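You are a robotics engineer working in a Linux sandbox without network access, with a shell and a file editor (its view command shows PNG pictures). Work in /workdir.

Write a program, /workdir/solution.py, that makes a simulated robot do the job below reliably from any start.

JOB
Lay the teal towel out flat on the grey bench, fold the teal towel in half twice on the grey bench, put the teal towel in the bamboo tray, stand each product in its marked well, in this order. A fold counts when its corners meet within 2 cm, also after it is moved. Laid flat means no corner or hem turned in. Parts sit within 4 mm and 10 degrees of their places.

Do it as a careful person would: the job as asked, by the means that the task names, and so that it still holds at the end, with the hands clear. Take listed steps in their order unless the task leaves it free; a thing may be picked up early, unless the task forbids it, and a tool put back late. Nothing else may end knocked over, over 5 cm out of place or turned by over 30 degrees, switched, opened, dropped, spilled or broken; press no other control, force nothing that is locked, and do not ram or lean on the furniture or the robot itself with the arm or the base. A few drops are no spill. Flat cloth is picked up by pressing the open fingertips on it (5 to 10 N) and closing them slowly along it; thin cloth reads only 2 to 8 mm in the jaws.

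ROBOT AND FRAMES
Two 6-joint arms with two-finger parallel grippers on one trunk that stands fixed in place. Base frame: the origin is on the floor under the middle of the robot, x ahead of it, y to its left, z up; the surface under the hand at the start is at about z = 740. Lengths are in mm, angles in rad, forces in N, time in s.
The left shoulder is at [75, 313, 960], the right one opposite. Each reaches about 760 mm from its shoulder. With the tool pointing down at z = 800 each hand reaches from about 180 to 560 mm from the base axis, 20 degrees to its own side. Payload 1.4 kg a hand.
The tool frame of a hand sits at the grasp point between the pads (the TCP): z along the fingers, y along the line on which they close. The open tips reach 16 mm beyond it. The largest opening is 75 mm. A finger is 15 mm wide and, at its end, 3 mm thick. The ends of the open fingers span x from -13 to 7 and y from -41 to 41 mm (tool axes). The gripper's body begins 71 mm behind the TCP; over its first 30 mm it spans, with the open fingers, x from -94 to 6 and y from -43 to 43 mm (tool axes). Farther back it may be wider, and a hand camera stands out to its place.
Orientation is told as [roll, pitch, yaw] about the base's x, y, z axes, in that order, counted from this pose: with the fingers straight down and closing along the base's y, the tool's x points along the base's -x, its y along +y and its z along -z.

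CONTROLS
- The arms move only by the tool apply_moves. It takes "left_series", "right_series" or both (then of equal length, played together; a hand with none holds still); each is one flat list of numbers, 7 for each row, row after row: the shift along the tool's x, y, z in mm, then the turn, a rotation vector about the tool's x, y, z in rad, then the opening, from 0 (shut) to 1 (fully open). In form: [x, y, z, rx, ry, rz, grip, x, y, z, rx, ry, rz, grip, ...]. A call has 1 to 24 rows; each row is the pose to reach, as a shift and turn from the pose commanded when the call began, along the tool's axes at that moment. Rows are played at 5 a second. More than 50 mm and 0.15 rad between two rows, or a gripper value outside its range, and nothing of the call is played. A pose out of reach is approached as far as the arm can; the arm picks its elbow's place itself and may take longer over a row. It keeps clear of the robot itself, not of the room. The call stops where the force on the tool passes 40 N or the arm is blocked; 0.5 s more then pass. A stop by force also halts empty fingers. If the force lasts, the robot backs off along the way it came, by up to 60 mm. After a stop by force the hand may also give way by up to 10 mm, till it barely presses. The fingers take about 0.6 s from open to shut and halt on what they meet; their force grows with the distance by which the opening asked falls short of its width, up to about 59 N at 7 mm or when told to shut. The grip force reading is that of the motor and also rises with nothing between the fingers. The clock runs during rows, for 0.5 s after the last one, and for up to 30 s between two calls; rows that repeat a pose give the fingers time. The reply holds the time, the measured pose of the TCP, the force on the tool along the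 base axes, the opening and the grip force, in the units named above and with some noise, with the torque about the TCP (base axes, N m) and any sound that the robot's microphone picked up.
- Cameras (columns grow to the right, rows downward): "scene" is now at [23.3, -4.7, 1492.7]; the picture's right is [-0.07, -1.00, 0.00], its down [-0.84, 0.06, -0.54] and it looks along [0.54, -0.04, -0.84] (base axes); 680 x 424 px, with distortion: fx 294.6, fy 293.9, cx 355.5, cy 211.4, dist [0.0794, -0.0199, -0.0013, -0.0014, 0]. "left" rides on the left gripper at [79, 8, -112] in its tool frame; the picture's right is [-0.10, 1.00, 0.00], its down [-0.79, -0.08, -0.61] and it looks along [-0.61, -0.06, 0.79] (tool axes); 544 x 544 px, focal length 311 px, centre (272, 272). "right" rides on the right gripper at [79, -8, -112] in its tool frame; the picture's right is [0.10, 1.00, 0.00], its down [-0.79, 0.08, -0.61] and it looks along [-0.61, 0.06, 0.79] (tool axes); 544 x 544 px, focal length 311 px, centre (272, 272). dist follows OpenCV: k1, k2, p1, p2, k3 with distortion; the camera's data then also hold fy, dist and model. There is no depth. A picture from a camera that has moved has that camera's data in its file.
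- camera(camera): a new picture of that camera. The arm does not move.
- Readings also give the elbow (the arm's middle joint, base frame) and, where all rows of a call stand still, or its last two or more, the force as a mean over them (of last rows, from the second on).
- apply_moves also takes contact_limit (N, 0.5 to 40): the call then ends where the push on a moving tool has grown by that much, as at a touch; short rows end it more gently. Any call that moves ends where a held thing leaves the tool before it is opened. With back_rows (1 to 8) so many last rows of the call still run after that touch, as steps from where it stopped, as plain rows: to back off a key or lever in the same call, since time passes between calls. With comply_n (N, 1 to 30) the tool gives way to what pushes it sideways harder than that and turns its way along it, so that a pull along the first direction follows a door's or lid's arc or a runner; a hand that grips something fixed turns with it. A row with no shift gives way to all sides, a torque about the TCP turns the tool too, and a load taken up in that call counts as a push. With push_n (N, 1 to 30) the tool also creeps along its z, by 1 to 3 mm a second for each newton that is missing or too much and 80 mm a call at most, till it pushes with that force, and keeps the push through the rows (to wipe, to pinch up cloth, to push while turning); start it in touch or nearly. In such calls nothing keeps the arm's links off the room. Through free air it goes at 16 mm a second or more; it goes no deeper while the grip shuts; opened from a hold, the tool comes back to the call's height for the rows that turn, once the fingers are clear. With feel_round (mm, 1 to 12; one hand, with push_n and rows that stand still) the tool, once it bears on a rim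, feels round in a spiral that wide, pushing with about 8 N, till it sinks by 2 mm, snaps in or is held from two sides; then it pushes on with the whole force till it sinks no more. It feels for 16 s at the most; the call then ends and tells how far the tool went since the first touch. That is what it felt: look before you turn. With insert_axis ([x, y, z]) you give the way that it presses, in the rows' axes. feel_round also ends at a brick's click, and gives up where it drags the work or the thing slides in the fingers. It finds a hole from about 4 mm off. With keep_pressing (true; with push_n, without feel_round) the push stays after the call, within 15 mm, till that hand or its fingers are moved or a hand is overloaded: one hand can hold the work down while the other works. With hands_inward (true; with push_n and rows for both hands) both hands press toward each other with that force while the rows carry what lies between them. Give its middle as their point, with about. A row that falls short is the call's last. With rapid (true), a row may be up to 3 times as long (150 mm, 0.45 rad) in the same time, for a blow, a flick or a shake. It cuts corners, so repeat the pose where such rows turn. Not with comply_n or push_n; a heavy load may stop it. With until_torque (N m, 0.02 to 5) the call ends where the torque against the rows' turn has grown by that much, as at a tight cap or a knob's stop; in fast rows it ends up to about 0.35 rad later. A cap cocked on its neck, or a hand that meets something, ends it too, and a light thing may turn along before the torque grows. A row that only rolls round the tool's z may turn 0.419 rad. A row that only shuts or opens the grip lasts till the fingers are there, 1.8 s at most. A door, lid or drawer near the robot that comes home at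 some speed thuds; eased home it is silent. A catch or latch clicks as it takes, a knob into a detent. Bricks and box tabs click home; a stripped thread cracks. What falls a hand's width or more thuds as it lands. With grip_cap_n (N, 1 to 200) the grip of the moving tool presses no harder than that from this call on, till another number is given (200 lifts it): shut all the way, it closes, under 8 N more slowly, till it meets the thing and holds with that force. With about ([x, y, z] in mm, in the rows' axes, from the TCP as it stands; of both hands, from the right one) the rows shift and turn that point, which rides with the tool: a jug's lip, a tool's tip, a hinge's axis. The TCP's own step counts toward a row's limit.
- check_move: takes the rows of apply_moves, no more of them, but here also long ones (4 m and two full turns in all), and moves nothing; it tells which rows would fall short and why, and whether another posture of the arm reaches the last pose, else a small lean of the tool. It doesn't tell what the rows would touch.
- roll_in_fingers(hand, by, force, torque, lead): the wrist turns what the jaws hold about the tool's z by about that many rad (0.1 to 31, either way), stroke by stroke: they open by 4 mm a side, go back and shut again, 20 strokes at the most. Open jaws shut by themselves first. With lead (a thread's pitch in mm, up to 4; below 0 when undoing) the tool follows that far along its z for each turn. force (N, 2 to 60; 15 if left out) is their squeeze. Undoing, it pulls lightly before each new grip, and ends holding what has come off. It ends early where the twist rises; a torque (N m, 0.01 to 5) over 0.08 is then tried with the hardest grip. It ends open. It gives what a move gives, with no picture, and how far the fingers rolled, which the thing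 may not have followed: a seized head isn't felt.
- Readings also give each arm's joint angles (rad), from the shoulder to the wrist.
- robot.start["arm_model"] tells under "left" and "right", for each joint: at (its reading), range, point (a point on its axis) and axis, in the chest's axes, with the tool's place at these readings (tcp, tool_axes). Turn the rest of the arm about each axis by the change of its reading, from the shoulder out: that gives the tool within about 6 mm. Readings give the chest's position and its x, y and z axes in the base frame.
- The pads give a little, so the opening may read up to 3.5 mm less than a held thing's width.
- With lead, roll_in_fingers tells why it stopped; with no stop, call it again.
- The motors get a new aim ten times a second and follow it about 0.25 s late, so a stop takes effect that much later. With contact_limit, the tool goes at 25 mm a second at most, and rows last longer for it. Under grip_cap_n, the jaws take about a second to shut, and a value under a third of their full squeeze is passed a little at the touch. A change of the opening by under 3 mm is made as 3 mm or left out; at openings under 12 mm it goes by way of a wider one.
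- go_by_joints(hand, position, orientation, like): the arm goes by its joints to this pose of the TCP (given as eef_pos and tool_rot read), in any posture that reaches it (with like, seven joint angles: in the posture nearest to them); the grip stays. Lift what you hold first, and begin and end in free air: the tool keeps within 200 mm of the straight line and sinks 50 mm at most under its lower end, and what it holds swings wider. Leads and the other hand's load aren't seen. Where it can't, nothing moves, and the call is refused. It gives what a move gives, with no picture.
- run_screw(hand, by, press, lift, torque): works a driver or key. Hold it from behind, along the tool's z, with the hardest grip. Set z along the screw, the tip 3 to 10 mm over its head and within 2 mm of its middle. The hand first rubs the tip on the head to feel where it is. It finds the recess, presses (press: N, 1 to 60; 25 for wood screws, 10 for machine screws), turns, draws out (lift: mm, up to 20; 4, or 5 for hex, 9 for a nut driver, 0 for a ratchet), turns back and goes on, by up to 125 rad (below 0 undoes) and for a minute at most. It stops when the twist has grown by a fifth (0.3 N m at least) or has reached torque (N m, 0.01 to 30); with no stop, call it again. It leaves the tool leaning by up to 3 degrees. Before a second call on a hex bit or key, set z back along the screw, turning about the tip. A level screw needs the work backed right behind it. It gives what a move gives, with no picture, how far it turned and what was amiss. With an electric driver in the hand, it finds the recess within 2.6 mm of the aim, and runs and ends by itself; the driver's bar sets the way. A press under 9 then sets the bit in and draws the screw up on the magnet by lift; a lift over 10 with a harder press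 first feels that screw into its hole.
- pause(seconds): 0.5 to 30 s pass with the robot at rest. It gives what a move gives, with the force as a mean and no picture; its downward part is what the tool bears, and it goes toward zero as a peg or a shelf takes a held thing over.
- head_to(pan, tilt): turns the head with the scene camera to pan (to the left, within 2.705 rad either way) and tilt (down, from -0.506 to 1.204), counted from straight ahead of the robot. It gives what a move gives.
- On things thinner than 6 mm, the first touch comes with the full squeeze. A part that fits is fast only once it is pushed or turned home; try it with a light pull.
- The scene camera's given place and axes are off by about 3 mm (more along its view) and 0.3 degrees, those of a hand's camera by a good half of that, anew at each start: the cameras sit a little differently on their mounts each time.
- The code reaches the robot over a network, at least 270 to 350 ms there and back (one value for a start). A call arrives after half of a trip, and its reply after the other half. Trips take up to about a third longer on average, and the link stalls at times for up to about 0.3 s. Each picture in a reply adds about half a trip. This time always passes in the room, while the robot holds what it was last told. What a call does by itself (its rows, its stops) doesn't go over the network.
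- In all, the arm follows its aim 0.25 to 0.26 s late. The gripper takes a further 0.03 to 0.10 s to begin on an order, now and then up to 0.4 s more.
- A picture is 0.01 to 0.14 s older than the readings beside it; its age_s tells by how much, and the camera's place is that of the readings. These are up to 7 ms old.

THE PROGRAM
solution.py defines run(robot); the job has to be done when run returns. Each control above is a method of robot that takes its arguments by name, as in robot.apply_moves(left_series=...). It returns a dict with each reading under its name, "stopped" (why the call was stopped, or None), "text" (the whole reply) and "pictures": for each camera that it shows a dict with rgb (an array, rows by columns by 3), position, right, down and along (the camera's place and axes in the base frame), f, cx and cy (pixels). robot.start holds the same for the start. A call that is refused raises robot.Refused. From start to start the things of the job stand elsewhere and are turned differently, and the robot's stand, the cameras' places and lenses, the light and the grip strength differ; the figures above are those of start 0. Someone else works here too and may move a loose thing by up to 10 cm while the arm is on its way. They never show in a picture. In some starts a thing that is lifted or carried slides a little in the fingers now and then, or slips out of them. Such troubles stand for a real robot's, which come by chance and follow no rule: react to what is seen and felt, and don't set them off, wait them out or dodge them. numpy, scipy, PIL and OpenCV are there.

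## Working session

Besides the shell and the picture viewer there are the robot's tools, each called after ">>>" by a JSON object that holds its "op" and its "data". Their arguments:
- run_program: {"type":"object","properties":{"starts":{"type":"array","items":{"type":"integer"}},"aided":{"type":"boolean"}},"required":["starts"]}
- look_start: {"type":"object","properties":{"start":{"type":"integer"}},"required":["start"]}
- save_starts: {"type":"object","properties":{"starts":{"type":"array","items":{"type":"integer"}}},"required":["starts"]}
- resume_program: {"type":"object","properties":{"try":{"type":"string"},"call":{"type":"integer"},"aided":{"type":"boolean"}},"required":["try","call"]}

Start 0 reads:
clock: 0.0
left_eef_pos: [235.4, 497.8, 1004.7]
left_tool_rot: [0.019, 0.005, 0.002]
left_contact_force: [-0.9, -0.3, 0.3]
left_wrist_torque: [0.0, 0.04, 0.01]
left_finger_gap: 74.9
left_finger_force: 0.0
left_joint angles: [-0.724, 0.084, 0.0, 1.642, 1.408, 1.588, -0.723]
left_elbow: [91.1, 328.0, 1223.0]
right_eef_pos: [262.0, -81.2, 1001.1]
right_tool_rot: [-0.005, -0.005, 0.003]
right_contact_force: [-0.3, 0.0, -0.4]
right_wrist_torque: [-0.06, -0.01, -0.02]
right_finger_gap: 74.9
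right_finger_force: 0.0
right_joint angles: [0.731, 0.222, 0.0, 1.494, 1.426, 1.578, 0.728]
right_elbow: [118.0, -247.9, 1217.8]
chest position: [0.0, -0.0, 960.0]
chest axes: [[1.0, 0.0, 0.0], [0.0, 1.0, 0.0], [0.0, 0.0, 1.0]]
head pan, tilt: [-0.068, 1.002]
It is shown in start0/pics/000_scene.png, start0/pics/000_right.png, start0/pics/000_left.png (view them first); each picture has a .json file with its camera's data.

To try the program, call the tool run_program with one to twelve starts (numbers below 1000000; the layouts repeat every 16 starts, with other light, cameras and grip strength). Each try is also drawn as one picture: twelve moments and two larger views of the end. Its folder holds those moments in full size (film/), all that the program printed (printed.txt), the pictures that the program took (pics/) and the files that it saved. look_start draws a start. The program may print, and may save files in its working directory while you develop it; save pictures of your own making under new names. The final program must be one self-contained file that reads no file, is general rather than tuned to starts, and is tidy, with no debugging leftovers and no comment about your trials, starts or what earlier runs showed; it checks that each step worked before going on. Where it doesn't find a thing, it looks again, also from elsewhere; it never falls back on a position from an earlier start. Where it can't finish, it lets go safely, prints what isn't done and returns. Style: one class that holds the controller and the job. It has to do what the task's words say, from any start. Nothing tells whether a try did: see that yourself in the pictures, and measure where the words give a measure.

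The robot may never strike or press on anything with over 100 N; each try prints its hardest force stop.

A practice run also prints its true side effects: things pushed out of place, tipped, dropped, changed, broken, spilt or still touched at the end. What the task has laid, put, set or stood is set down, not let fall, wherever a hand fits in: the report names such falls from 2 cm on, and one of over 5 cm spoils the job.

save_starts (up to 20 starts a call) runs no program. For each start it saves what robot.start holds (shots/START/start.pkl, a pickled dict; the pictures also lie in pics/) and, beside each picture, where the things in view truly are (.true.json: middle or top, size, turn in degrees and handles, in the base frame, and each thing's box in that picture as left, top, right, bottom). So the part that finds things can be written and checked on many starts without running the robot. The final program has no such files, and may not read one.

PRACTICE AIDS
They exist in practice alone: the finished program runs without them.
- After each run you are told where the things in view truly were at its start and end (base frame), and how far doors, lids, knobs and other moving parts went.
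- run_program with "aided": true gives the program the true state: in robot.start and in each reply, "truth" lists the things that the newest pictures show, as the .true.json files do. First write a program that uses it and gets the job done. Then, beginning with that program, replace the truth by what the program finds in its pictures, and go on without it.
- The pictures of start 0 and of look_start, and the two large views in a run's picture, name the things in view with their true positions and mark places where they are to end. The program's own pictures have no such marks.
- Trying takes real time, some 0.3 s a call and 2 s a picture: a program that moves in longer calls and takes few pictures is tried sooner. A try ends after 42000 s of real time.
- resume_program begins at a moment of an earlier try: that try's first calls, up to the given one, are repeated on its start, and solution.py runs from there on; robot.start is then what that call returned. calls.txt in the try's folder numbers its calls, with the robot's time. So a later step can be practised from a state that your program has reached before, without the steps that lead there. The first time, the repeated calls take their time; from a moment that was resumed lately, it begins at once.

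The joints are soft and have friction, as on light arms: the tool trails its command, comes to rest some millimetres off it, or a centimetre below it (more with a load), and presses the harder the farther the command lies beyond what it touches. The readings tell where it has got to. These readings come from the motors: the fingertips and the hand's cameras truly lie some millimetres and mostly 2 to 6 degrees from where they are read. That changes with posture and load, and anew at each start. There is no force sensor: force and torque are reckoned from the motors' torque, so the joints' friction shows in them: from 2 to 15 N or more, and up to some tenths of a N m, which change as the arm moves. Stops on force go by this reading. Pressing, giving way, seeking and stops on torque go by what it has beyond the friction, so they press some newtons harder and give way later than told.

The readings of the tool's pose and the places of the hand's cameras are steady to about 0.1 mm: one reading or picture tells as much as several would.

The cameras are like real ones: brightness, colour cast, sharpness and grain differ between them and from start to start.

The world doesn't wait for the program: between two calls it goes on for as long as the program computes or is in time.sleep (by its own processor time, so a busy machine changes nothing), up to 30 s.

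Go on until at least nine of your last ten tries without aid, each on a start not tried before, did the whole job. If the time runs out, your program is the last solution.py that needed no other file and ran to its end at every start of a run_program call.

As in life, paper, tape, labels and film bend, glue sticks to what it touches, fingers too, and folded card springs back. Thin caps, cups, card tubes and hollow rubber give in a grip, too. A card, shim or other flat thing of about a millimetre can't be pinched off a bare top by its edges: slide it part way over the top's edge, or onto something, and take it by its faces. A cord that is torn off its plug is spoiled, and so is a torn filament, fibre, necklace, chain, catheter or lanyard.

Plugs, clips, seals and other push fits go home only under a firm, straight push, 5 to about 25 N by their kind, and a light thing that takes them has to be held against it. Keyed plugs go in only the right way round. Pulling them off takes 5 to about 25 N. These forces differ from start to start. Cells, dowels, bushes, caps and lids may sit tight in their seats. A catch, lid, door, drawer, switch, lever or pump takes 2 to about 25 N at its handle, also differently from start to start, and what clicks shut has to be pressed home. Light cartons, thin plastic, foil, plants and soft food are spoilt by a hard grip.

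```bash
cd /workdir; ls -laR . | head -50; cat start0/pics/*.json; nproc; free -g; python3 -c "import sys,numpy,scipy,cv2;print(sys.version,numpy.__version__,scipy.__version__,cv2.__version__)"; pip list 2>/dev/null
```

```text
.:
total 16
drwxr-xr-x  4 agent agent 4096 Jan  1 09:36 .
drwxr-xr-x 22 root  root  4096 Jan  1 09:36 ..
drwxr-xr-x  2 agent agent 4096 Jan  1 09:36 pics
drwxr-xr-x  3 agent agent 4096 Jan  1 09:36 start0

./pics:
total 8
drwxr-xr-x 2 agent agent 4096 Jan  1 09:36 .
drwxr-xr-x 4 agent agent 4096 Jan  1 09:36 ..

./start0:
total 12
drwxr-xr-x 3 agent agent 4096 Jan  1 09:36 .
drwxr-xr-x 4 agent agent 4096 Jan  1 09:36 ..
drwxr-xr-x 2 agent agent 4096 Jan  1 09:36 pics

./start0/pics:
total 1080
drwxr-xr-x 2 agent agent   4096 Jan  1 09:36 .
drwxr-xr-x 3 agent agent   4096 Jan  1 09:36 ..
-rw-r--r-- 1 agent agent    195 Jan  1  1970 000_left.json
-rw-r--r-- 1 agent agent 391729 Jan  1  1970 000_left.png
-rw-r--r-- 1 agent agent    196 Jan  1  1970 000_right.json
-rw-r--r-- 1 agent agent 320396 Jan  1  1970 000_right.png
-rw-r--r-- 1 agent agent    275 Jan  1  1970 000_scene.json
-rw-r--r-- 1 agent agent 367745 Jan  1  1970 000_scene.png
{"position": [156.2, 503.1, 1118.0], "right": [0.0948, 0.9953, 0.0188], "down": [0.79, -0.0866, 0.6069], "along": [0.6058, -0.0427, -0.7946], "f": 311.3, "cx": 272.0, "cy": 272.0, "age_s": 0.029}{"position": [181.9, -89.3, 1112.8], "right": [-0.1026, 0.9947, -0.0051], "down": [0.7826, 0.0839, 0.6169], "along": [0.614, 0.0593, -0.7871], "f": 311.3, "cx": 272.0, "cy": 272.0, "age_s": 0.021}{"position": [23.3, -4.7, 1492.7], "right": [-0.0673, -0.9977, 0.0], "down": [-0.8405, 0.0567, -0.5388], "along": [0.5376, -0.0363, -0.8424], "f": 294.6, "cx": 355.5, "cy": 211.4, "fy": 293.9, "dist": [0.0794, -0.0199, -0.0013, -0.0014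, 0], "model": "radial", "age_s": 0.052}2
               total        used        free      shared  buff/cache   available
Mem:               3           0           3           0           0           3
Swap:              0           0           0
3.13.15 (main, Aug  5 2026, 12:25:43) [GCC 15.3.0] 2.3.5 1.16.1 4.12.0
```

View /workdir/start0/pics/000_scene.png

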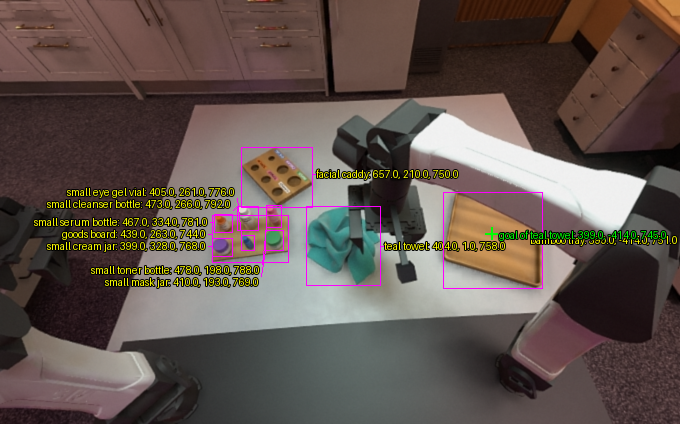

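View /workdir/start0/pics/000_right.png

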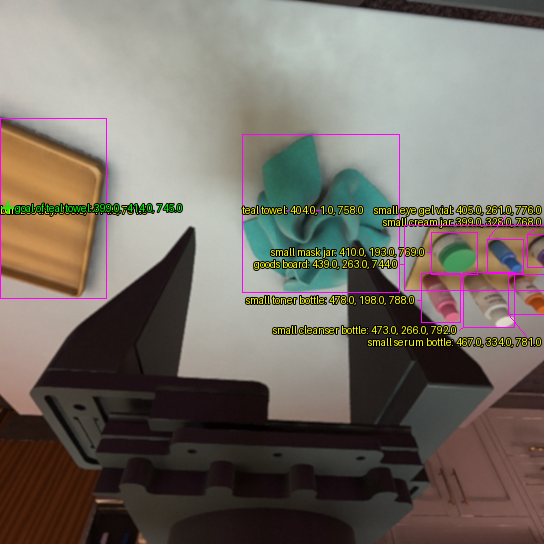

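View /workdir/start0/pics/000_left.png

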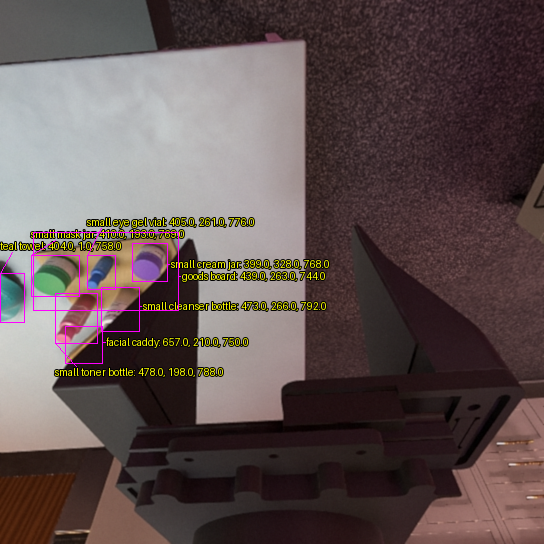

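>>> {"op": "save_starts", "data": {"starts": [0,1,2,3,4,5,6,7,8,9,10,11,12,13,14,15]}}

```text
shots/0: start.pkl, pics/000_scene.true.json, pics/000_right.true.json, pics/000_left.true.json
shots/1: start.pkl, pics/000_scene.true.json, pics/000_right.true.json, pics/000_left.true.json
shots/2: start.pkl, pics/000_scene.true.json, pics/000_right.true.json, pics/000_left.true.json
shots/3: start.pkl, pics/000_scene.true.json, pics/000_right.true.json, pics/000_left.true.json
shots/4: start.pkl, pics/000_scene.true.json, pics/000_right.true.json, pics/000_left.true.json
shots/5: start.pkl, pics/000_scene.true.json, pics/000_right.true.json, pics/000_left.true.json
shots/6: start.pkl, pics/000_scene.true.json, pics/000_right.true.json, pics/000_left.true.json
shots/7: start.pkl, pics/000_scene.true.json, pics/000_right.true.json, pics/000_left.true.json
shots/8: start.pkl, pics/000_scene.true.json, pics/000_right.true.json, pics/000_left.true.json
shots/9: start.pkl, pics/000_scene.true.json, pics/000_right.true.json, pics/000_left.true.json
shots/10: start.pkl, pics/000_scene.true.json, pics/000_right.true.json, pics/000_left.true.json
shots/11: start.pkl, pics/000_scene.true.json, pics/000_right.true.json, pics/000_left.true.json
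shots/12: start.pkl, pics/000_scene.true.json, pics/000_right.true.json, pics/000_left.true.json
shots/13: start.pkl, pics/000_scene.true.json, pics/000_right.true.json, pics/000_left.true.json
shots/14: start.pkl, pics/000_scene.true.json, pics/000_right.true.json, pics/000_left.true.json
shots/15: start.pkl, pics/000_scene.true.json, pics/000_right.true.json, pics/000_left.true.json
```

>>> {"op": "look_start", "data": {"start": 1}}

```text
clock: 0.0
left_eef_pos: [231.4, 496.9, 960.5]
left_tool_rot: [0.016, 0.01, 0.002]
left_contact_force: [-0.6, 0.8, -0.4]
left_wrist_torque: [0.0, -0.02, 0.0]
left_finger_gap: 75.1
left_finger_force: 0.1
left_joint angles: [-0.73, 0.075, 0.0, 1.826, 1.237, 1.588, -0.73]
left_elbow: [90.1, 327.0, 1223.2]
right_eef_pos: [268.2, -55.3, 961.3]
right_tool_rot: [-0.002, -0.007, 0.004]
right_contact_force: [-0.4, 0.6, 0.2]
right_wrist_torque: [-0.01, 0.04, 0.0]
right_finger_gap: 75.1
right_finger_force: 0.0
right_joint angles: [0.773, 0.302, 0.0, 1.548, 1.286, 1.576, 0.771]
right_elbow: [131.1, -231.1, 1211.8]
chest position: [0.1, -0.1, 959.9]
chest axes: [[1.0, 0.0, 0.0], [0.0, 1.0, 0.0], [0.0, 0.0, 1.0]]
head pan, tilt: [-0.101, 1.065]
pictures: runs/002_start1/pics/000_scene.png, runs/002_start1/pics/000_right.png, runs/002_start1/pics/000_left.png
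```

```bash
cd /workdir; cat shots/0/pics/000_scene.true.json; echo; python3 -c "
import pickle
d=pickle.load(open('shots/0/start.pkl','rb'))
for k,v in d.items():
    if k=='pictures':
        for c,p in v.items(): print(c,{a:(b if a!='rgb' else b.shape) for a,b in p.items()})
    else: print(k,repr(v))
"; python3 -c "
import importlib
for m in ['sklearn','torch','matplotlib','skimage','numba','mujoco','shapely']:
    try: importlib.import_module(m); print(m,'ok')
    except Exception as e: print(m,'no')
"; which gcc g++ cc; ls /usr/share/fonts -R | head
```

```text
{"time_s": 0.0, "things": [{"name": "teal towel", "centre": [404.0, 1.0, 758.0], "corners": [[280.0, -23.0, 743.0], [403.0, -98.0, 743.0], [527.0, -9.0, 743.0], [370.0, 110.0, 743.0]], "top_z": 801.0, "own_corners": [[280.0, -23.0, 743.0], [403.0, -98.0, 743.0], [526.0, -28.0, 743.0], [370.0, 110.0, 743.0]], "lies_open": 0.35, "box": [306, 206, 380, 285]}, {"name": "grey bench", "top": [600.0, -55.0, 740.0], "size": [1190.0, 850.0], "yaw": -90.0}, {"name": "facial tray", "top": [399.0, -414.0, 745.0], "size": [228.0, 228.0], "yaw": -112.0}, {"name": "facial caddy", "centre": [657.0, 210.0, 750.0], "size": [200.0, 130.0, 20.0], "yaw": 38.0, "tilt": 0, "foot_top_z": [740.0, 760.0], "box": [241, 147, 312, 207]}, {"name": "small cleanser bottle", "centre": [473.0, 266.0, 792.0], "size": [32.0, 32.0, 88.0], "yaw": -85.0, "tilt": 0, "foot_top_z": [748.0, 836.0], "box": [237, 206, 258, 230]}, {"name": "small toner bottle", "centre": [478.0, 198.0, 788.0], "size": [28.0, 28.0, 80.0], "yaw": -85.0, "tilt": 0, "foot_top_z": [748.0, 828.0], "box": [266, 205, 281, 227]}, {"name": "small serum bottle", "centre": [467.0, 334.0, 781.0], "size": [24.0, 24.0, 66.0], "yaw": -85.0, "tilt": 0, "foot_top_z": [748.0, 814.0], "box":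 [214, 214, 232, 232]}, {"name": "small mask jar", "centre": [410.0, 193.0, 769.0], "size": [42.0, 42.0, 42.0], "yaw": -85.0, "tilt": 0, "foot_top_z": [748.0, 790.0], "box": [265, 230, 283, 250]}, {"name": "small cream jar", "centre": [399.0, 328.0, 768.0], "size": [36.0, 36.0, 40.0], "yaw": -85.0, "tilt": 0, "foot_top_z": [748.0, 788.0], "box": [212, 238, 232, 256]}, {"name": "small eye gel vial", "centre": [405.0, 261.0, 776.0], "size": [19.0, 19.0, 56.0], "yaw": -85.0, "tilt": 0, "foot_top_z": [748.0, 804.0], "box": [241, 235, 254, 250]}, {"name": "goods board", "centre": [439.0, 263.0, 744.0], "size": [200.0, 120.0, 8.0], "yaw": -85.0, "tilt": 0, "foot_top_z": [740.0, 748.0], "box": [212, 215, 288, 262]}, {"name": "bamboo tray", "centre": [399.0, -414.0, 751.0], "size": [240.0, 240.0, 22.0], "yaw": -112.0, "tilt": 0, "foot_top_z": [740.0, 762.0], "box": [443, 192, 542, 288]}]}
stopped None
text 'clock: 0.0\nleft_eef_pos: [235.4, 497.8, 1004.7]\nleft_tool_rot: [0.019, 0.005, 0.002]\nleft_contact_force: [-0.9, -0.3, 0.3]\nleft_wrist_torque: [0.0, 0.04, 0.01]\nleft_finger_gap: 74.9\nleft_finger_force: 0.0\nleft_joint angles: [-0.724, 0.084, 0.0, 1.642, 1.408, 1.588, -0.723]\nleft_elbow: [91.1, 328.0, 1223.0]\nright_eef_pos: [262.0, -81.2, 1001.1]\nright_tool_rot: [-0.005, -0.005, 0.003]\nright_contact_force: [-0.3, 0.0, -0.4]\nright_wrist_torque: [-0.06, -0.01, -0.02]\nright_finger_gap: 74.9\nright_finger_force: 0.0\nright_joint angles: [0.731, 0.222, 0.0, 1.494, 1.426, 1.578, 0.728]\nright_elbow: [118.0, -247.9, 1217.8]\nchest position: [0.0, -0.0, 960.0]\nchest axes: [[1.0, 0.0, 0.0], [0.0, 1.0, 0.0], [0.0, 0.0, 1.0]]\nhead pan, tilt: [-0.068, 1.002]'
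clock 0.0
left_eef_pos [235.4, 497.8, 1004.7]
left_tool_rot [0.019, 0.005, 0.002]
left_contact_force [-0.9, -0.3, 0.3]
left_wrist_torque [0.0, 0.04, 0.01]
left_finger_gap 74.9
left_finger_force 0.0
left_joint angles [-0.724, 0.084, 0.0, 1.642, 1.408, 1.588, -0.723]
left_elbow [91.1, 328.0, 1223.0]
right_eef_pos [262.0, -81.2, 1001.1]
right_tool_rot [-0.005, -0.005, 0.003]
right_contact_force [-0.3, 0.0, -0.4]
right_wrist_torque [-0.06, -0.01, -0.02]
right_finger_gap 74.9
right_finger_force 0.0
right_joint angles [0.731, 0.222, 0.0, 1.494, 1.426, 1.578, 0.728]
right_elbow [118.0, -247.9, 1217.8]
chest position [0.0, -0.0, 960.0]
chest axes [[1.0, 0.0, 0.0], [0.0, 1.0, 0.0], [0.0, 0.0, 1.0]]
head pan, tilt [-0.068, 1.002]
scene {'position': array([  23.3,   -4.7, 1492.7]), 'right': array([-0.0673, -0.9977,  0.    ]), 'down': array([-0.8405,  0.0567, -0.5388]), 'along': array([ 0.5376, -0.0363, -0.8424]), 'f': 294.6, 'cx': 355.5, 'cy': 211.4, 'fy': 293.9, 'dist': array([ 0.0794, -0.0199, -0.0013, -0.0014,  0.    ]), 'model': 'radial', 'age_s': 0.052, 'rgb': (424, 680, 3)}
right {'position': array([ 181.9,  -89.3, 1112.8]), 'right': array([-0.1026,  0.9947, -0.0051]), 'down': array([0.7826, 0.0839, 0.6169]), 'along': array([ 0.614 ,  0.0593, -0.7871]), 'f': 311.3, 'cx': 272.0, 'cy': 272.0, 'age_s': 0.021, 'rgb': (544, 544, 3)}
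left {'position': array([ 156.2,  503.1, 1118. ]), 'right': array([0.0948, 0.9953, 0.0188]), 'down': array([ 0.79  , -0.0866,  0.6069]), 'along': array([ 0.6058, -0.0427, -0.7946]), 'f': 311.3, 'cx': 272.0, 'cy': 272.0, 'age_s': 0.029, 'rgb': (544, 544, 3)}
arm_model {'left': {'at': [-0.72396, 0.08343, 0.0, 1.64166, 1.40796, 1.58877, -0.72204], 'range': [[-2.58309, 3.01942], [-1.53589, 2.05949], [0.0, 0.0], [0.03491, 3.05433], [-1.53589, 1.53589], [0.03491, 3.10669], [-2.05949, 2.05949]], 'point': [[60.0, 300.0, -40.9], [75.0, 313.2, 0.0], [75.0, 313.2, 0.0], [91.5, 327.8, 263.1], [279.8, 494.3, 284.7], [309.8, 520.9, 211.1], [280.0, 495.4, 175.4]], 'axis': [[0.0, 0.0, -1.0], [-0.6623, 0.7492, 0.0], [0.0, 0.0, 0.0], [-0.6623, 0.7492, 0.0], [-0.6623, 0.7492, 0.0], [0.7492, 0.6623, 0.0086], [0.0055, -0.0191, 0.9998]], 'slides': [False, False, False, False, False, False, False], 'tcp': [235.3, 497.8, 44.7], 'tool_axes': [[-1.0, -0.0019, 0.0054], [-0.0018, 0.9998, 0.0191], [-0.0055, 0.0191, -0.9998]]}, 'right': {'at': [0.73112, 0.22148, 0.0, 1.49365, 1.42558, 1.57795, 0.7271], 'range': [[-2.58309, 3.01942], [-1.53589, 2.05949], [0.0, 0.0], [0.03491, 3.05433], [-1.53589, 1.53589], [0.03491, 3.10669], [-2.05949, 2.05949]], 'point': [[60.0, -300.0, -40.9], [74.9, -286.6, 0.0], [74.9, -286.6, 0.0], [118.0, -247.9, 257.6], [304.9, -80.2, 281.7], [334.4, -53.8, 207.7], [305.2, -80.4, 172.4]], 'axis': [[0.0, 0.0, 1.0], [-0.6677, 0.7444, 0.0], [0.0, 0.0, 0.0], [-0.6677, 0.7444, 0.0], [-0.6677, 0.7444, 0.0], [-0.7444, -0.6677, -0.0009], [0.0055, -0.0048, -1.0]], 'slides': [False, False, False, False, False, False, False], 'tcp': [261.9, -81.2, 41.2], 'tool_axes': [[-1.0, -0.004, -0.0055], [-0.004, 1.0, -0.0048], [0.0055, -0.0048, -1.0]]}}
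sklearn no
torch no
matplotlib no
skimage no
numba no
mujoco ok
shapely nowhich: no gcc in (/usr/local/sbin:/usr/local/bin:/usr/sbin:/usr/bin:/sbin:/bin)
which: no g++ in (/usr/local/sbin:/usr/local/bin:/usr/sbin:/usr/bin:/sbin:/bin)
which: no cc in (/usr/local/sbin:/usr/local/bin:/usr/sbin:/usr/bin:/sbin:/bin)
ls: cannot access '/usr/share/fonts': No such file or directory
```

```bash
cd /workdir; mkdir -p tmp; python3 -c "
import cv2,numpy as np
for g in range(2):
    ims=[cv2.imread(f'shots/{i}/pics/000_scene.png') for i in range(g*8,g*8+8)]
    for i,im in enumerate(ims): cv2.putText(im,str(g*8+i),(5,25),0,1,(0,255,255),2)
    cv2.imwrite(f'tmp/m{g}.png',np.vstack([np.hstack(ims[i:i+2]) for i in range(0,8,2)]))
"
```

```text
(no output)
```

View /workdir/tmp/m0.png

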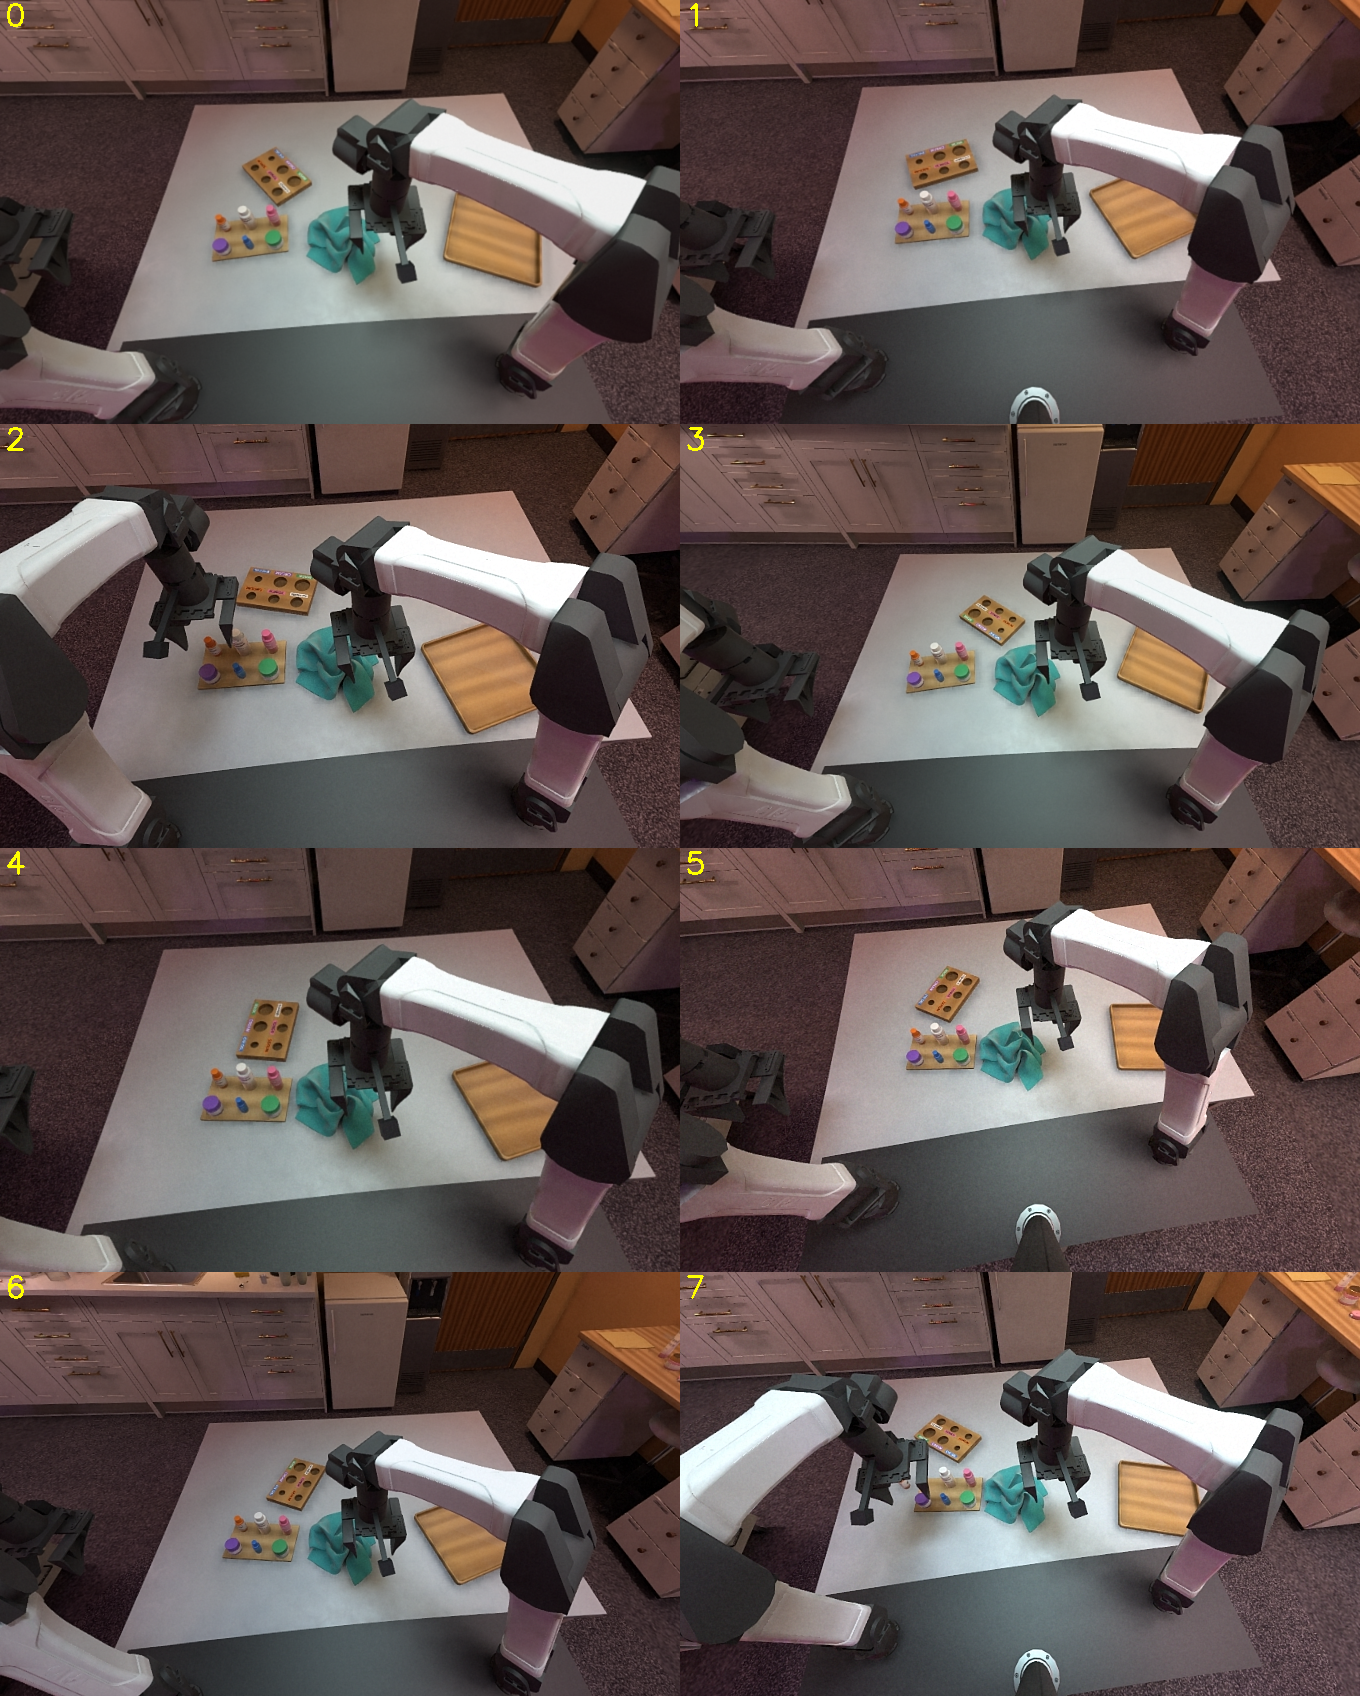

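View /workdir/tmp/m1.png

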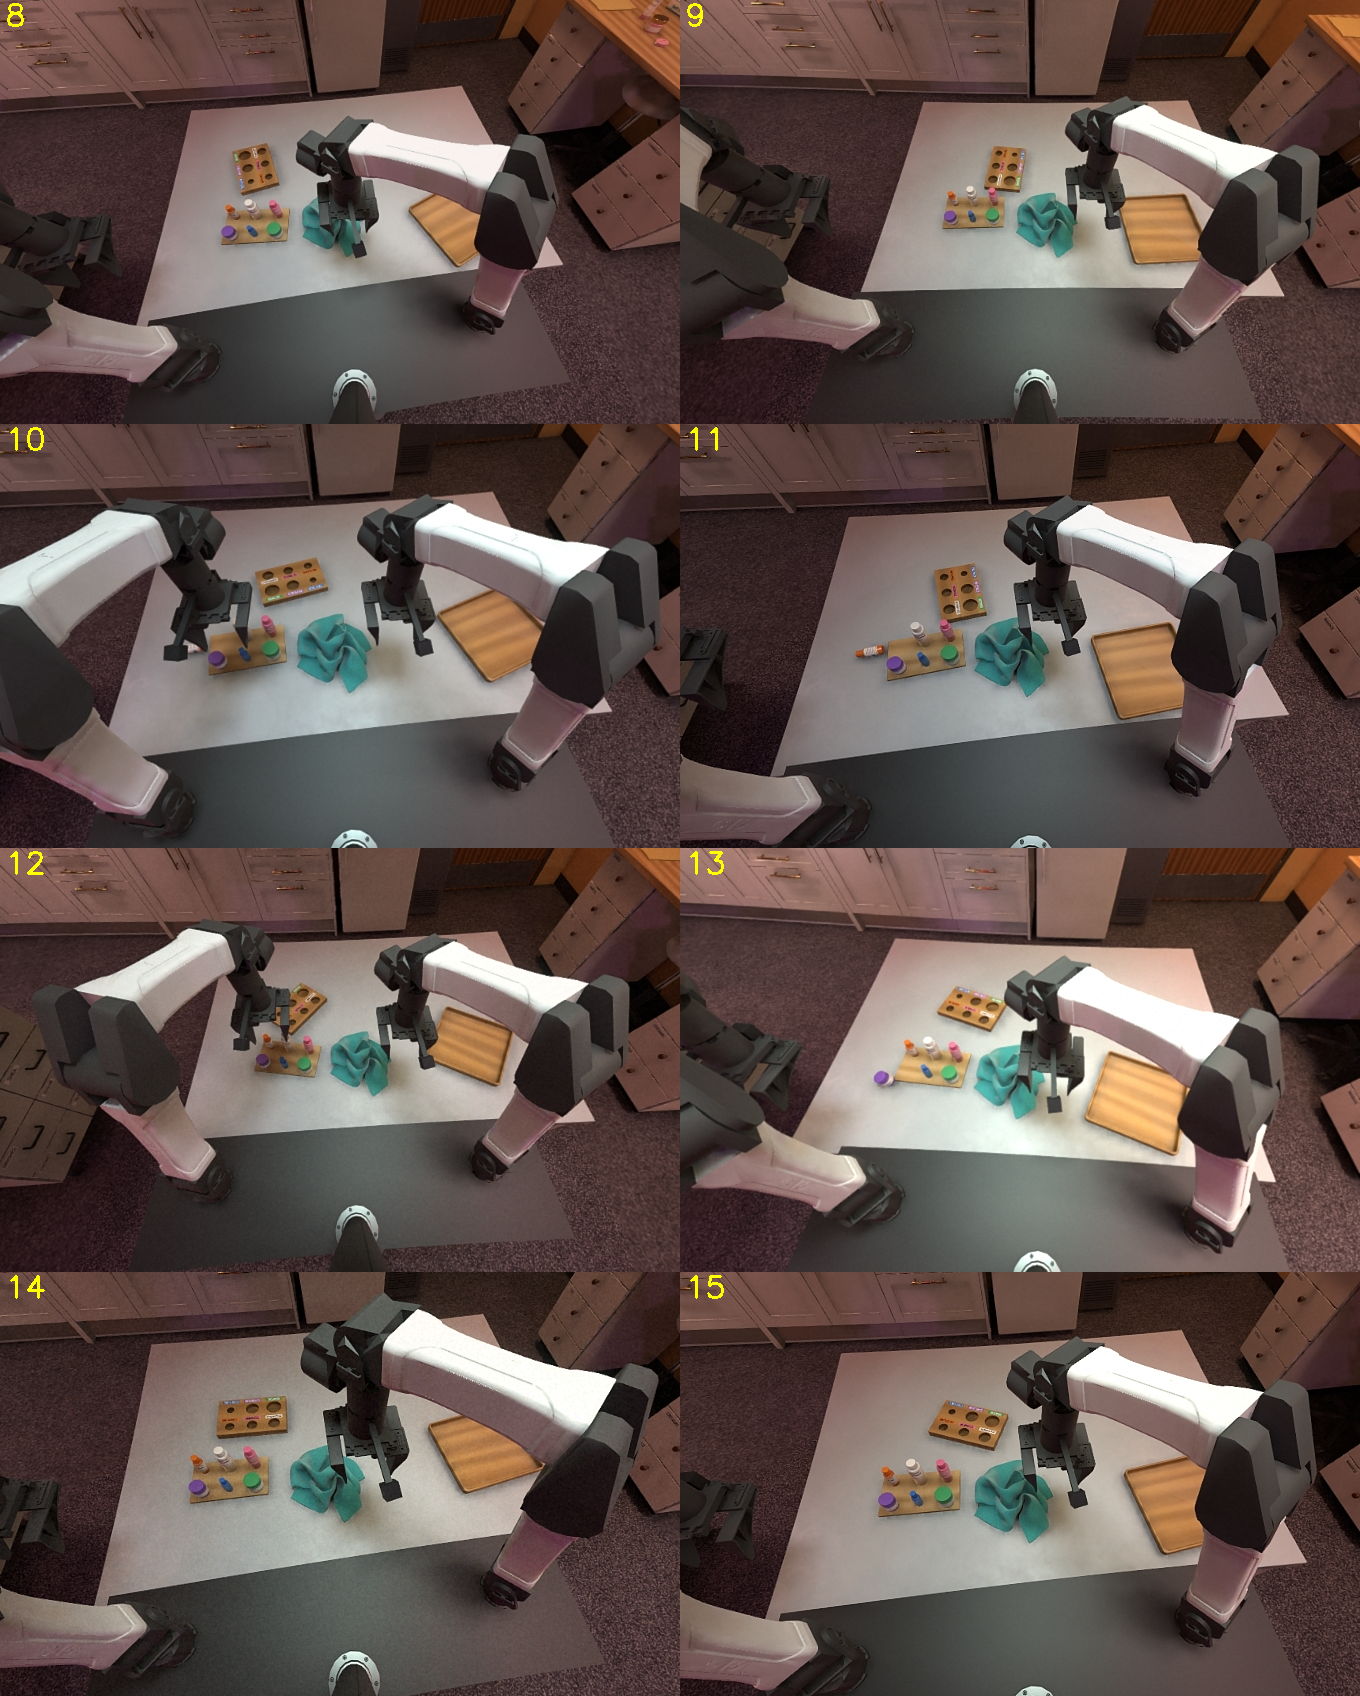

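```bash
cd /workdir; python3 -c "
import json,pickle
for i in range(16):
    d=pickle.load(open(f'shots/{i}/start.pkl','rb'))
    print('---',i,d['left_eef_pos'],d['left_tool_rot'],d['right_eef_pos'],d['head pan, tilt'],d['pictures']['scene']['position'],d['pictures']['scene']['f'])
    T={}
    for c in ['scene','left','right']:
        for t in json.load(open(f'shots/{i}/pics/000_{c}.true.json'))['things']: T.setdefault(t['name'],t)
    for n,t in T.items():
        if n=='teal towel': print('  ',n,t['centre'],t['own_corners'],t['top_z'],t['lies_open'])
        elif n=='facial tray': pass
        elif 'small' in n: 
            if t['tilt']!=0 or t['foot_top_z'][0]!=748 : print('   !!',n,t)
        else: print('  ',n,t.get('centre',t.get('top')),t['size'],t['yaw'])
    print('   ',[(n.split()[1],[int(v) for v in t['centre'][:2]],t['size'][1:]) for n,t in T.items() if 'small' in n])
"
```

```text
--- 0 [235.4, 497.8, 1004.7] [0.019, 0.005, 0.002] [262.0, -81.2, 1001.1] [-0.068, 1.002] [  23.3   -4.7 1492.7] 294.6
   teal towel [404.0, 1.0, 758.0] [[280.0, -23.0, 743.0], [403.0, -98.0, 743.0], [526.0, -28.0, 743.0], [370.0, 110.0, 743.0]] 801.0 0.35
   grey bench [600.0, -55.0, 740.0] [1190.0, 850.0] -90.0
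   facial caddy [657.0, 210.0, 750.0] [200.0, 130.0, 20.0] 38.0
   goods board [439.0, 263.0, 744.0] [200.0, 120.0, 8.0] -85.0
   bamboo tray [399.0, -414.0, 751.0] [240.0, 240.0, 22.0] -112.0
    [('cleanser', [473, 266], [32.0, 88.0]), ('toner', [478, 198], [28.0, 80.0]), ('serum', [467, 334], [24.0, 66.0]), ('mask', [410, 193], [42.0, 42.0]), ('cream', [399, 328], [36.0, 40.0]), ('eye', [405, 261], [19.0, 56.0])]
--- 1 [231.4, 496.9, 960.5] [0.016, 0.01, 0.002] [268.2, -55.3, 961.3] [-0.101, 1.065] [  19.2   -6.6 1488.4] 285.3
   teal towel [404.0, 1.0, 758.0] [[280.0, -23.0, 743.0], [403.0, -98.0, 743.0], [526.0, -28.0, 743.0], [370.0, 110.0, 743.0]] 801.0 0.35
   grey bench [600.0, -55.0, 740.0] [1190.0, 850.0] -90.0
   facial caddy [634.0, 233.0, 750.0] [200.0, 130.0, 20.0] 106.0
   goods board [428.0, 247.0, 744.0] [200.0, 120.0, 8.0] -90.0
   bamboo tray [405.0, -368.0, 751.0] [240.0, 240.0, 22.0] -71.0
    [('cleanser', [462, 247], [32.0, 88.0]), ('toner', [463, 179], [28.0, 80.0]), ('serum', [461, 315], [24.0, 66.0]), ('mask', [395, 178], [42.0, 42.0]), ('cream', [393, 314], [36.0, 40.0]), ('eye', [394, 246], [19.0, 56.0])]
--- 2 [364.5, 233.9, 960.8] [-0.003, -0.004, 0.002] [269.5, -51.3, 961.0] [-0.098, 1.014] [  22.4   -6.7 1491.8] 332.5
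   teal towel [404.0, 1.0, 758.0] [[280.0, -23.0, 743.0], [403.0, -98.0, 743.0], [526.0, -28.0, 743.0], [370.0, 110.0, 743.0]] 801.0 0.35
   grey bench [600.0, -55.0, 740.0] [1190.0, 850.0] -90.0
   facial caddy [654.0, 155.0, 750.0] [200.0, 130.0, 20.0] 75.0
   goods board [432.0, 234.0, 744.0] [200.0, 120.0, 8.0] -92.0
   bamboo tray [349.0, -353.0, 751.0] [240.0, 240.0, 22.0] -75.0
    [('cleanser', [466, 233], [32.0, 88.0]), ('toner', [464, 165], [28.0, 80.0]), ('serum', [467, 301], [24.0, 66.0]), ('mask', [396, 167], [42.0, 42.0]), ('cream', [400, 303], [36.0, 40.0]), ('eye', [398, 235], [19.0, 56.0])]
--- 3 [238.2, 487.7, 960.5] [0.021, 0.009, -0.001] [265.8, -74.1, 1014.7] [-0.042, 0.944] [  27.    -3.1 1496.8] 263.3
   teal towel [404.0, 1.0, 758.0] [[280.0, -23.0, 743.0], [403.0, -98.0, 743.0], [526.0, -28.0, 743.0], [370.0, 110.0, 743.0]] 801.0 0.35
   grey bench [600.0, -55.0, 740.0] [1190.0, 850.0] -90.0
   facial caddy [641.0, 126.0, 750.0] [200.0, 130.0, 20.0] -130.0
   goods board [441.0, 272.0, 744.0] [200.0, 120.0, 8.0] -84.0
    [('cleanser', [475, 276], [32.0, 88.0]), ('toner', [482, 208], [28.0, 80.0]), ('serum', [467, 343], [24.0, 66.0]), ('mask', [415, 201], [42.0, 42.0]), ('cream', [399, 336], [36.0, 40.0]), ('eye', [407, 268], [19.0, 56.0])]
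--- 4 [239.3, 487.7, 1010.3] [0.021, 0.004, 0.002] [268.7, -52.6, 984.3] [-0.091, 0.977] [  24.8   -6.4 1494.5] 336.2
   teal towel [404.0, 1.0, 758.0] [[280.0, -23.0, 743.0], [403.0, -98.0, 743.0], [526.0, -28.0, 743.0], [370.0, 110.0, 743.0]] 801.0 0.35
   grey bench [600.0, -55.0, 740.0] [1190.0, 850.0] -90.0
   facial caddy [647.0, 181.0, 750.0] [200.0, 130.0, 20.0] 169.0
   goods board [435.0, 223.0, 744.0] [200.0, 120.0, 8.0] -97.0
    [('cleanser', [468, 219], [32.0, 88.0]), ('toner', [460, 152], [28.0, 80.0]), ('serum', [477, 287], [24.0, 66.0]), ('mask', [392, 160], [42.0, 42.0]), ('cream', [409, 295], [36.0, 40.0]), ('eye', [401, 228], [19.0, 56.0])]
--- 5 [241.3, 489.7, 960.3] [0.009, 0.002, 0.002] [322.4, -84.7, 961.2] [-0.154, 1.107] [  16.    -9.6 1485.8] 264.6
   teal towel [404.0, 1.0, 758.0] [[280.0, -23.0, 743.0], [403.0, -98.0, 743.0], [526.0, -28.0, 743.0], [370.0, 110.0, 743.0]] 801.0 0.35
   grey bench [600.0, -55.0, 740.0] [1190.0, 850.0] -90.0
   facial caddy [677.0, 196.0, 750.0] [200.0, 130.0, 20.0] 147.0
   goods board [452.0, 219.0, 744.0] [200.0, 120.0, 8.0] -98.0
   bamboo tray [400.0, -438.0, 751.0] [240.0, 240.0, 22.0] -100.0
    [('cleanser', [485, 214], [32.0, 88.0]), ('toner', [476, 147], [28.0, 80.0]), ('serum', [495, 282], [24.0, 66.0]), ('mask', [408, 157], [42.0, 42.0]), ('cream', [427, 291], [36.0, 40.0]), ('eye', [418, 224], [19.0, 56.0])]
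--- 6 [293.0, 558.5, 962.5] [0.024, 0.005, 0.002] [270.8, -52.8, 961.1] [-0.079, 0.885] [  30.1   -6.  1501.1] 269.3
   teal towel [404.0, 1.0, 758.0] [[280.0, -23.0, 743.0], [403.0, -98.0, 743.0], [526.0, -28.0, 743.0], [370.0, 110.0, 743.0]] 801.0 0.35
   grey bench [600.0, -55.0, 740.0] [1190.0, 850.0] -90.0
   facial caddy [656.0, 152.0, 750.0] [200.0, 130.0, 20.0] 155.0
   bamboo tray [407.0, -380.0, 751.0] [240.0, 240.0, 22.0] -73.0
   goods board [438.0, 245.0, 744.0] [200.0, 120.0, 8.0] -99.0
    [('cleanser', [472, 240], [32.0, 88.0]), ('toner', [461, 173], [28.0, 80.0]), ('serum', [482, 307], [24.0, 66.0]), ('mask', [394, 183], [42.0, 42.0]), ('cream', [415, 318], [36.0, 40.0]), ('eye', [405, 250], [19.0, 56.0])]
--- 7 [311.8, 237.0, 985.2] [0.012, 0.021, -0.002] [260.4, -81.1, 1015.2] [-0.133, 1.044] [  20.3   -8.8 1489.8] 258.7
   teal towel [404.0, 1.0, 758.0] [[280.0, -23.0, 743.0], [403.0, -98.0, 743.0], [526.0, -28.0, 743.0], [370.0, 110.0, 743.0]] 801.0 0.35
   grey bench [600.0, -55.0, 740.0] [1190.0, 850.0] -90.0
   facial caddy [676.0, 226.0, 750.0] [200.0, 130.0, 20.0] -130.0
   !! small serum bottle {'name': 'small serum bottle', 'centre': [494.0, 355.0, 773.0], 'size': [24.0, 24.0, 66.0], 'yaw': -131.0, 'tilt': 0, 'foot_top_z': [740.0, 806.0], 'box': [218, 208, 231, 217]}
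   goods board [444.0, 216.0, 744.0] [200.0, 120.0, 8.0] -97.0
    [('cleanser', [477, 212], [32.0, 88.0]), ('toner', [470, 144], [28.0, 80.0]), ('serum', [494, 355], [24.0, 66.0]), ('mask', [402, 152], [42.0, 42.0]), ('cream', [418, 287], [36.0, 40.0]), ('eye', [410, 219], [19.0, 56.0])]
--- 8 [231.5, 496.4, 961.4] [0.004, 0.0, 0.0] [271.0, -42.6, 960.6] [-0.147, 1.058] [  19.2   -9.6 1488.9] 250.9
   teal towel [404.0, 1.0, 758.0] [[280.0, -23.0, 743.0], [403.0, -98.0, 743.0], [526.0, -28.0, 743.0], [370.0, 110.0, 743.0]] 801.0 0.35
   grey bench [600.0, -55.0, 740.0] [1190.0, 850.0] -90.0
   facial caddy [671.0, 267.0, 750.0] [200.0, 130.0, 20.0] -167.0
   goods board [431.0, 253.0, 744.0] [200.0, 120.0, 8.0] -95.0
   bamboo tray [355.0, -404.0, 751.0] [240.0, 240.0, 22.0] -66.0
    [('cleanser', [465, 250], [32.0, 88.0]), ('toner', [458, 182], [28.0, 80.0]), ('serum', [471, 318], [24.0, 66.0]), ('mask', [391, 189], [42.0, 42.0]), ('cream', [403, 324], [36.0, 40.0]), ('eye', [397, 256], [19.0, 56.0])]
--- 9 [256.4, 471.2, 996.7] [0.007, -0.01, 0.005] [309.2, -130.4, 961.4] [-0.009, 1.045] [ 2.0800e+01 -6.0000e-01  1.4897e+03] 246.6
   teal towel [404.0, -49.0, 758.0] [[280.0, -73.0, 743.0], [403.0, -148.0, 743.0], [526.0, -78.0, 743.0], [370.0, 60.0, 743.0]] 801.0 0.35
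   grey bench [600.0, -105.0, 740.0] [1190.0, 850.0] -90.0
   facial caddy [637.0, 105.0, 750.0] [200.0, 130.0, 20.0] -6.0
   bamboo tray [383.0, -418.0, 751.0] [240.0, 240.0, 22.0] -87.0
   goods board [448.0, 204.0, 744.0] [200.0, 120.0, 8.0] -89.0
    [('cleanser', [482, 204], [32.0, 88.0]), ('toner', [483, 136], [28.0, 80.0]), ('serum', [480, 272], [24.0, 66.0]), ('mask', [415, 135], [42.0, 42.0]), ('cream', [412, 271], [36.0, 40.0]), ('eye', [414, 203], [19.0, 56.0])]
--- 10 [333.2, 211.1, 960.9] [-0.013, -0.002, 0.0] [309.7, -124.8, 961.5] [-0.112, 1.042] [  20.7   -7.5 1490. ] 299.4
   teal towel [404.0, 1.0, 758.0] [[280.0, -23.0, 743.0], [403.0, -98.0, 743.0], [526.0, -28.0, 743.0], [370.0, 110.0, 743.0]] 801.0 0.35
   grey bench [600.0, -55.0, 740.0] [1190.0, 850.0] -90.0
   facial caddy [663.0, 120.0, 750.0] [200.0, 130.0, 20.0] -77.0
   !! small serum bottle {'name': 'small serum bottle', 'centre': [452.0, 385.0, 752.0], 'size': [24.0, 24.0, 66.0], 'yaw': -176.0, 'tilt': 90, 'foot_top_z': [735.0, 769.0], 'box': [186, 219, 204, 229]}
   goods board [439.0, 241.0, 744.0] [200.0, 120.0, 8.0] -85.0
   bamboo tray [419.0, -454.0, 751.0] [240.0, 240.0, 22.0] -70.0
    [('cleanser', [473, 244], [32.0, 88.0]), ('toner', [478, 176], [28.0, 80.0]), ('serum', [452, 385], [24.0, 66.0]), ('mask', [411, 170], [42.0, 42.0]), ('cream', [399, 306], [36.0, 40.0]), ('eye', [405, 238], [19.0, 56.0])]
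--- 11 [236.7, 488.9, 1011.4] [0.019, 0.0, 0.003] [323.6, -80.8, 961.3] [-0.113, 1.033] [  21.1   -7.6 1490.5] 298.6
   teal towel [404.0, 1.0, 758.0] [[280.0, -23.0, 743.0], [403.0, -98.0, 743.0], [526.0, -28.0, 743.0], [370.0, 110.0, 743.0]] 801.0 0.35
   grey bench [600.0, -55.0, 740.0] [1190.0, 850.0] -90.0
   facial caddy [637.0, 149.0, 750.0] [200.0, 130.0, 20.0] 8.0
   !! small serum bottle {'name': 'small serum bottle', 'centre': [453.0, 383.0, 752.0], 'size': [24.0, 24.0, 66.0], 'yaw': -172.0, 'tilt': 90, 'foot_top_z': [736.0, 768.0], 'box': [175, 221, 205, 233]}
   bamboo tray [324.0, -349.0, 751.0] [240.0, 240.0, 22.0] -85.0
   goods board [435.0, 238.0, 744.0] [200.0, 120.0, 8.0] -84.0
    [('cleanser', [469, 241], [32.0, 88.0]), ('toner', [476, 174], [28.0, 80.0]), ('serum', [453, 383], [24.0, 66.0]), ('mask', [408, 167], [42.0, 42.0]), ('cream', [394, 302], [36.0, 40.0]), ('eye', [401, 234], [19.0, 56.0])]
--- 12 [372.5, 192.4, 961.4] [0.004, -0.003, 0.0] [305.2, -136.6, 961.4] [-0.068, 1.077] [  18.8   -4.4 1487.2] 250.9
   teal towel [404.0, -49.0, 758.0] [[280.0, -73.0, 743.0], [403.0, -148.0, 743.0], [526.0, -78.0, 743.0], [370.0, 60.0, 743.0]] 801.0 0.35
   grey bench [600.0, -105.0, 740.0] [1190.0, 850.0] -90.0
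   facial caddy [647.0, 178.0, 750.0] [200.0, 130.0, 20.0] 140.0
   goods board [436.0, 198.0, 744.0] [200.0, 120.0, 8.0] -101.0
   bamboo tray [448.0, -420.0, 751.0] [240.0, 240.0, 22.0] -120.0
    [('cleanser', [469, 192], [32.0, 88.0]), ('toner', [456, 125], [28.0, 80.0]), ('serum', [482, 258], [24.0, 66.0]), ('mask', [390, 137], [42.0, 42.0]), ('cream', [415, 271], [36.0, 40.0]), ('eye', [402, 204], [19.0, 56.0])]
--- 13 [199.5, 523.1, 1000.4] [0.016, 0.014, 0.002] [272.9, -3.1, 961.6] [0.059, 1.025] [  22.     4.1 1491.1] 279.6
   teal towel [404.0, 101.0, 758.0] [[280.0, 77.0, 743.0], [403.0, 2.0, 743.0], [526.0, 72.0, 743.0], [370.0, 210.0, 743.0]] 801.0 0.35
   grey bench [600.0, 45.0, 740.0] [1190.0, 850.0] -90.0
   facial caddy [668.0, 263.0, 750.0] [200.0, 130.0, 20.0] 71.0
   !! small cream jar {'name': 'small cream jar', 'centre': [373.0, 459.0, 764.0], 'size': [36.0, 36.0, 40.0], 'yaw': 179.0, 'tilt': 18, 'foot_top_z': [738.0, 791.0], 'box': [194, 223, 215, 239]}
   bamboo tray [360.0, -261.0, 751.0] [240.0, 240.0, 22.0] -110.0
   goods board [432.0, 341.0, 744.0] [200.0, 120.0, 8.0] -94.0
    [('cleanser', [466, 339], [32.0, 88.0]), ('toner', [461, 271], [28.0, 80.0]), ('serum', [471, 407], [24.0, 66.0]), ('mask', [393, 276], [42.0, 42.0]), ('cream', [373, 459], [36.0, 40.0]), ('eye', [398, 344], [19.0, 56.0])]
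--- 14 [235.8, 494.1, 960.8] [0.016, 0.005, 0.004] [265.7, -73.6, 1018.6] [-0.15, 1.091] [  17.    -9.5 1486.6] 298.5
   teal towel [404.0, 1.0, 758.0] [[280.0, -23.0, 743.0], [403.0, -98.0, 743.0], [526.0, -28.0, 743.0], [370.0, 110.0, 743.0]] 801.0 0.35
   grey bench [600.0, -55.0, 740.0] [1190.0, 850.0] -90.0
   facial caddy [658.0, 205.0, 750.0] [200.0, 130.0, 20.0] 89.0
   goods board [453.0, 267.0, 744.0] [200.0, 120.0, 8.0] -91.0
    [('cleanser', [487, 266], [32.0, 88.0]), ('toner', [486, 198], [28.0, 80.0]), ('serum', [488, 334], [24.0, 66.0]), ('mask', [418, 199], [42.0, 42.0]), ('cream', [420, 335], [36.0, 40.0]), ('eye', [419, 267], [19.0, 56.0])]
--- 15 [240.5, 487.7, 960.8] [0.012, 0.014, 0.0] [319.3, -89.8, 961.7] [-0.11, 1.049] [  20.1   -7.3 1489.3] 317.2
   teal towel [404.0, 1.0, 758.0] [[280.0, -23.0, 743.0], [403.0, -98.0, 743.0], [526.0, -28.0, 743.0], [370.0, 110.0, 743.0]] 801.0 0.35
   grey bench [600.0, -55.0, 740.0] [1190.0, 850.0] -90.0
   facial caddy [666.0, 119.0, 750.0] [200.0, 130.0, 20.0] 67.0
   goods board [451.0, 247.0, 744.0] [200.0, 120.0, 8.0] -91.0
   bamboo tray [351.0, -432.0, 751.0] [240.0, 240.0, 22.0] -81.0
    [('cleanser', [485, 246], [32.0, 88.0]), ('toner', [484, 178], [28.0, 80.0]), ('serum', [486, 314], [24.0, 66.0]), ('mask', [416, 179], [42.0, 42.0]), ('cream', [418, 315], [36.0, 40.0]), ('eye', [417, 247], [19.0, 56.0])]
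```

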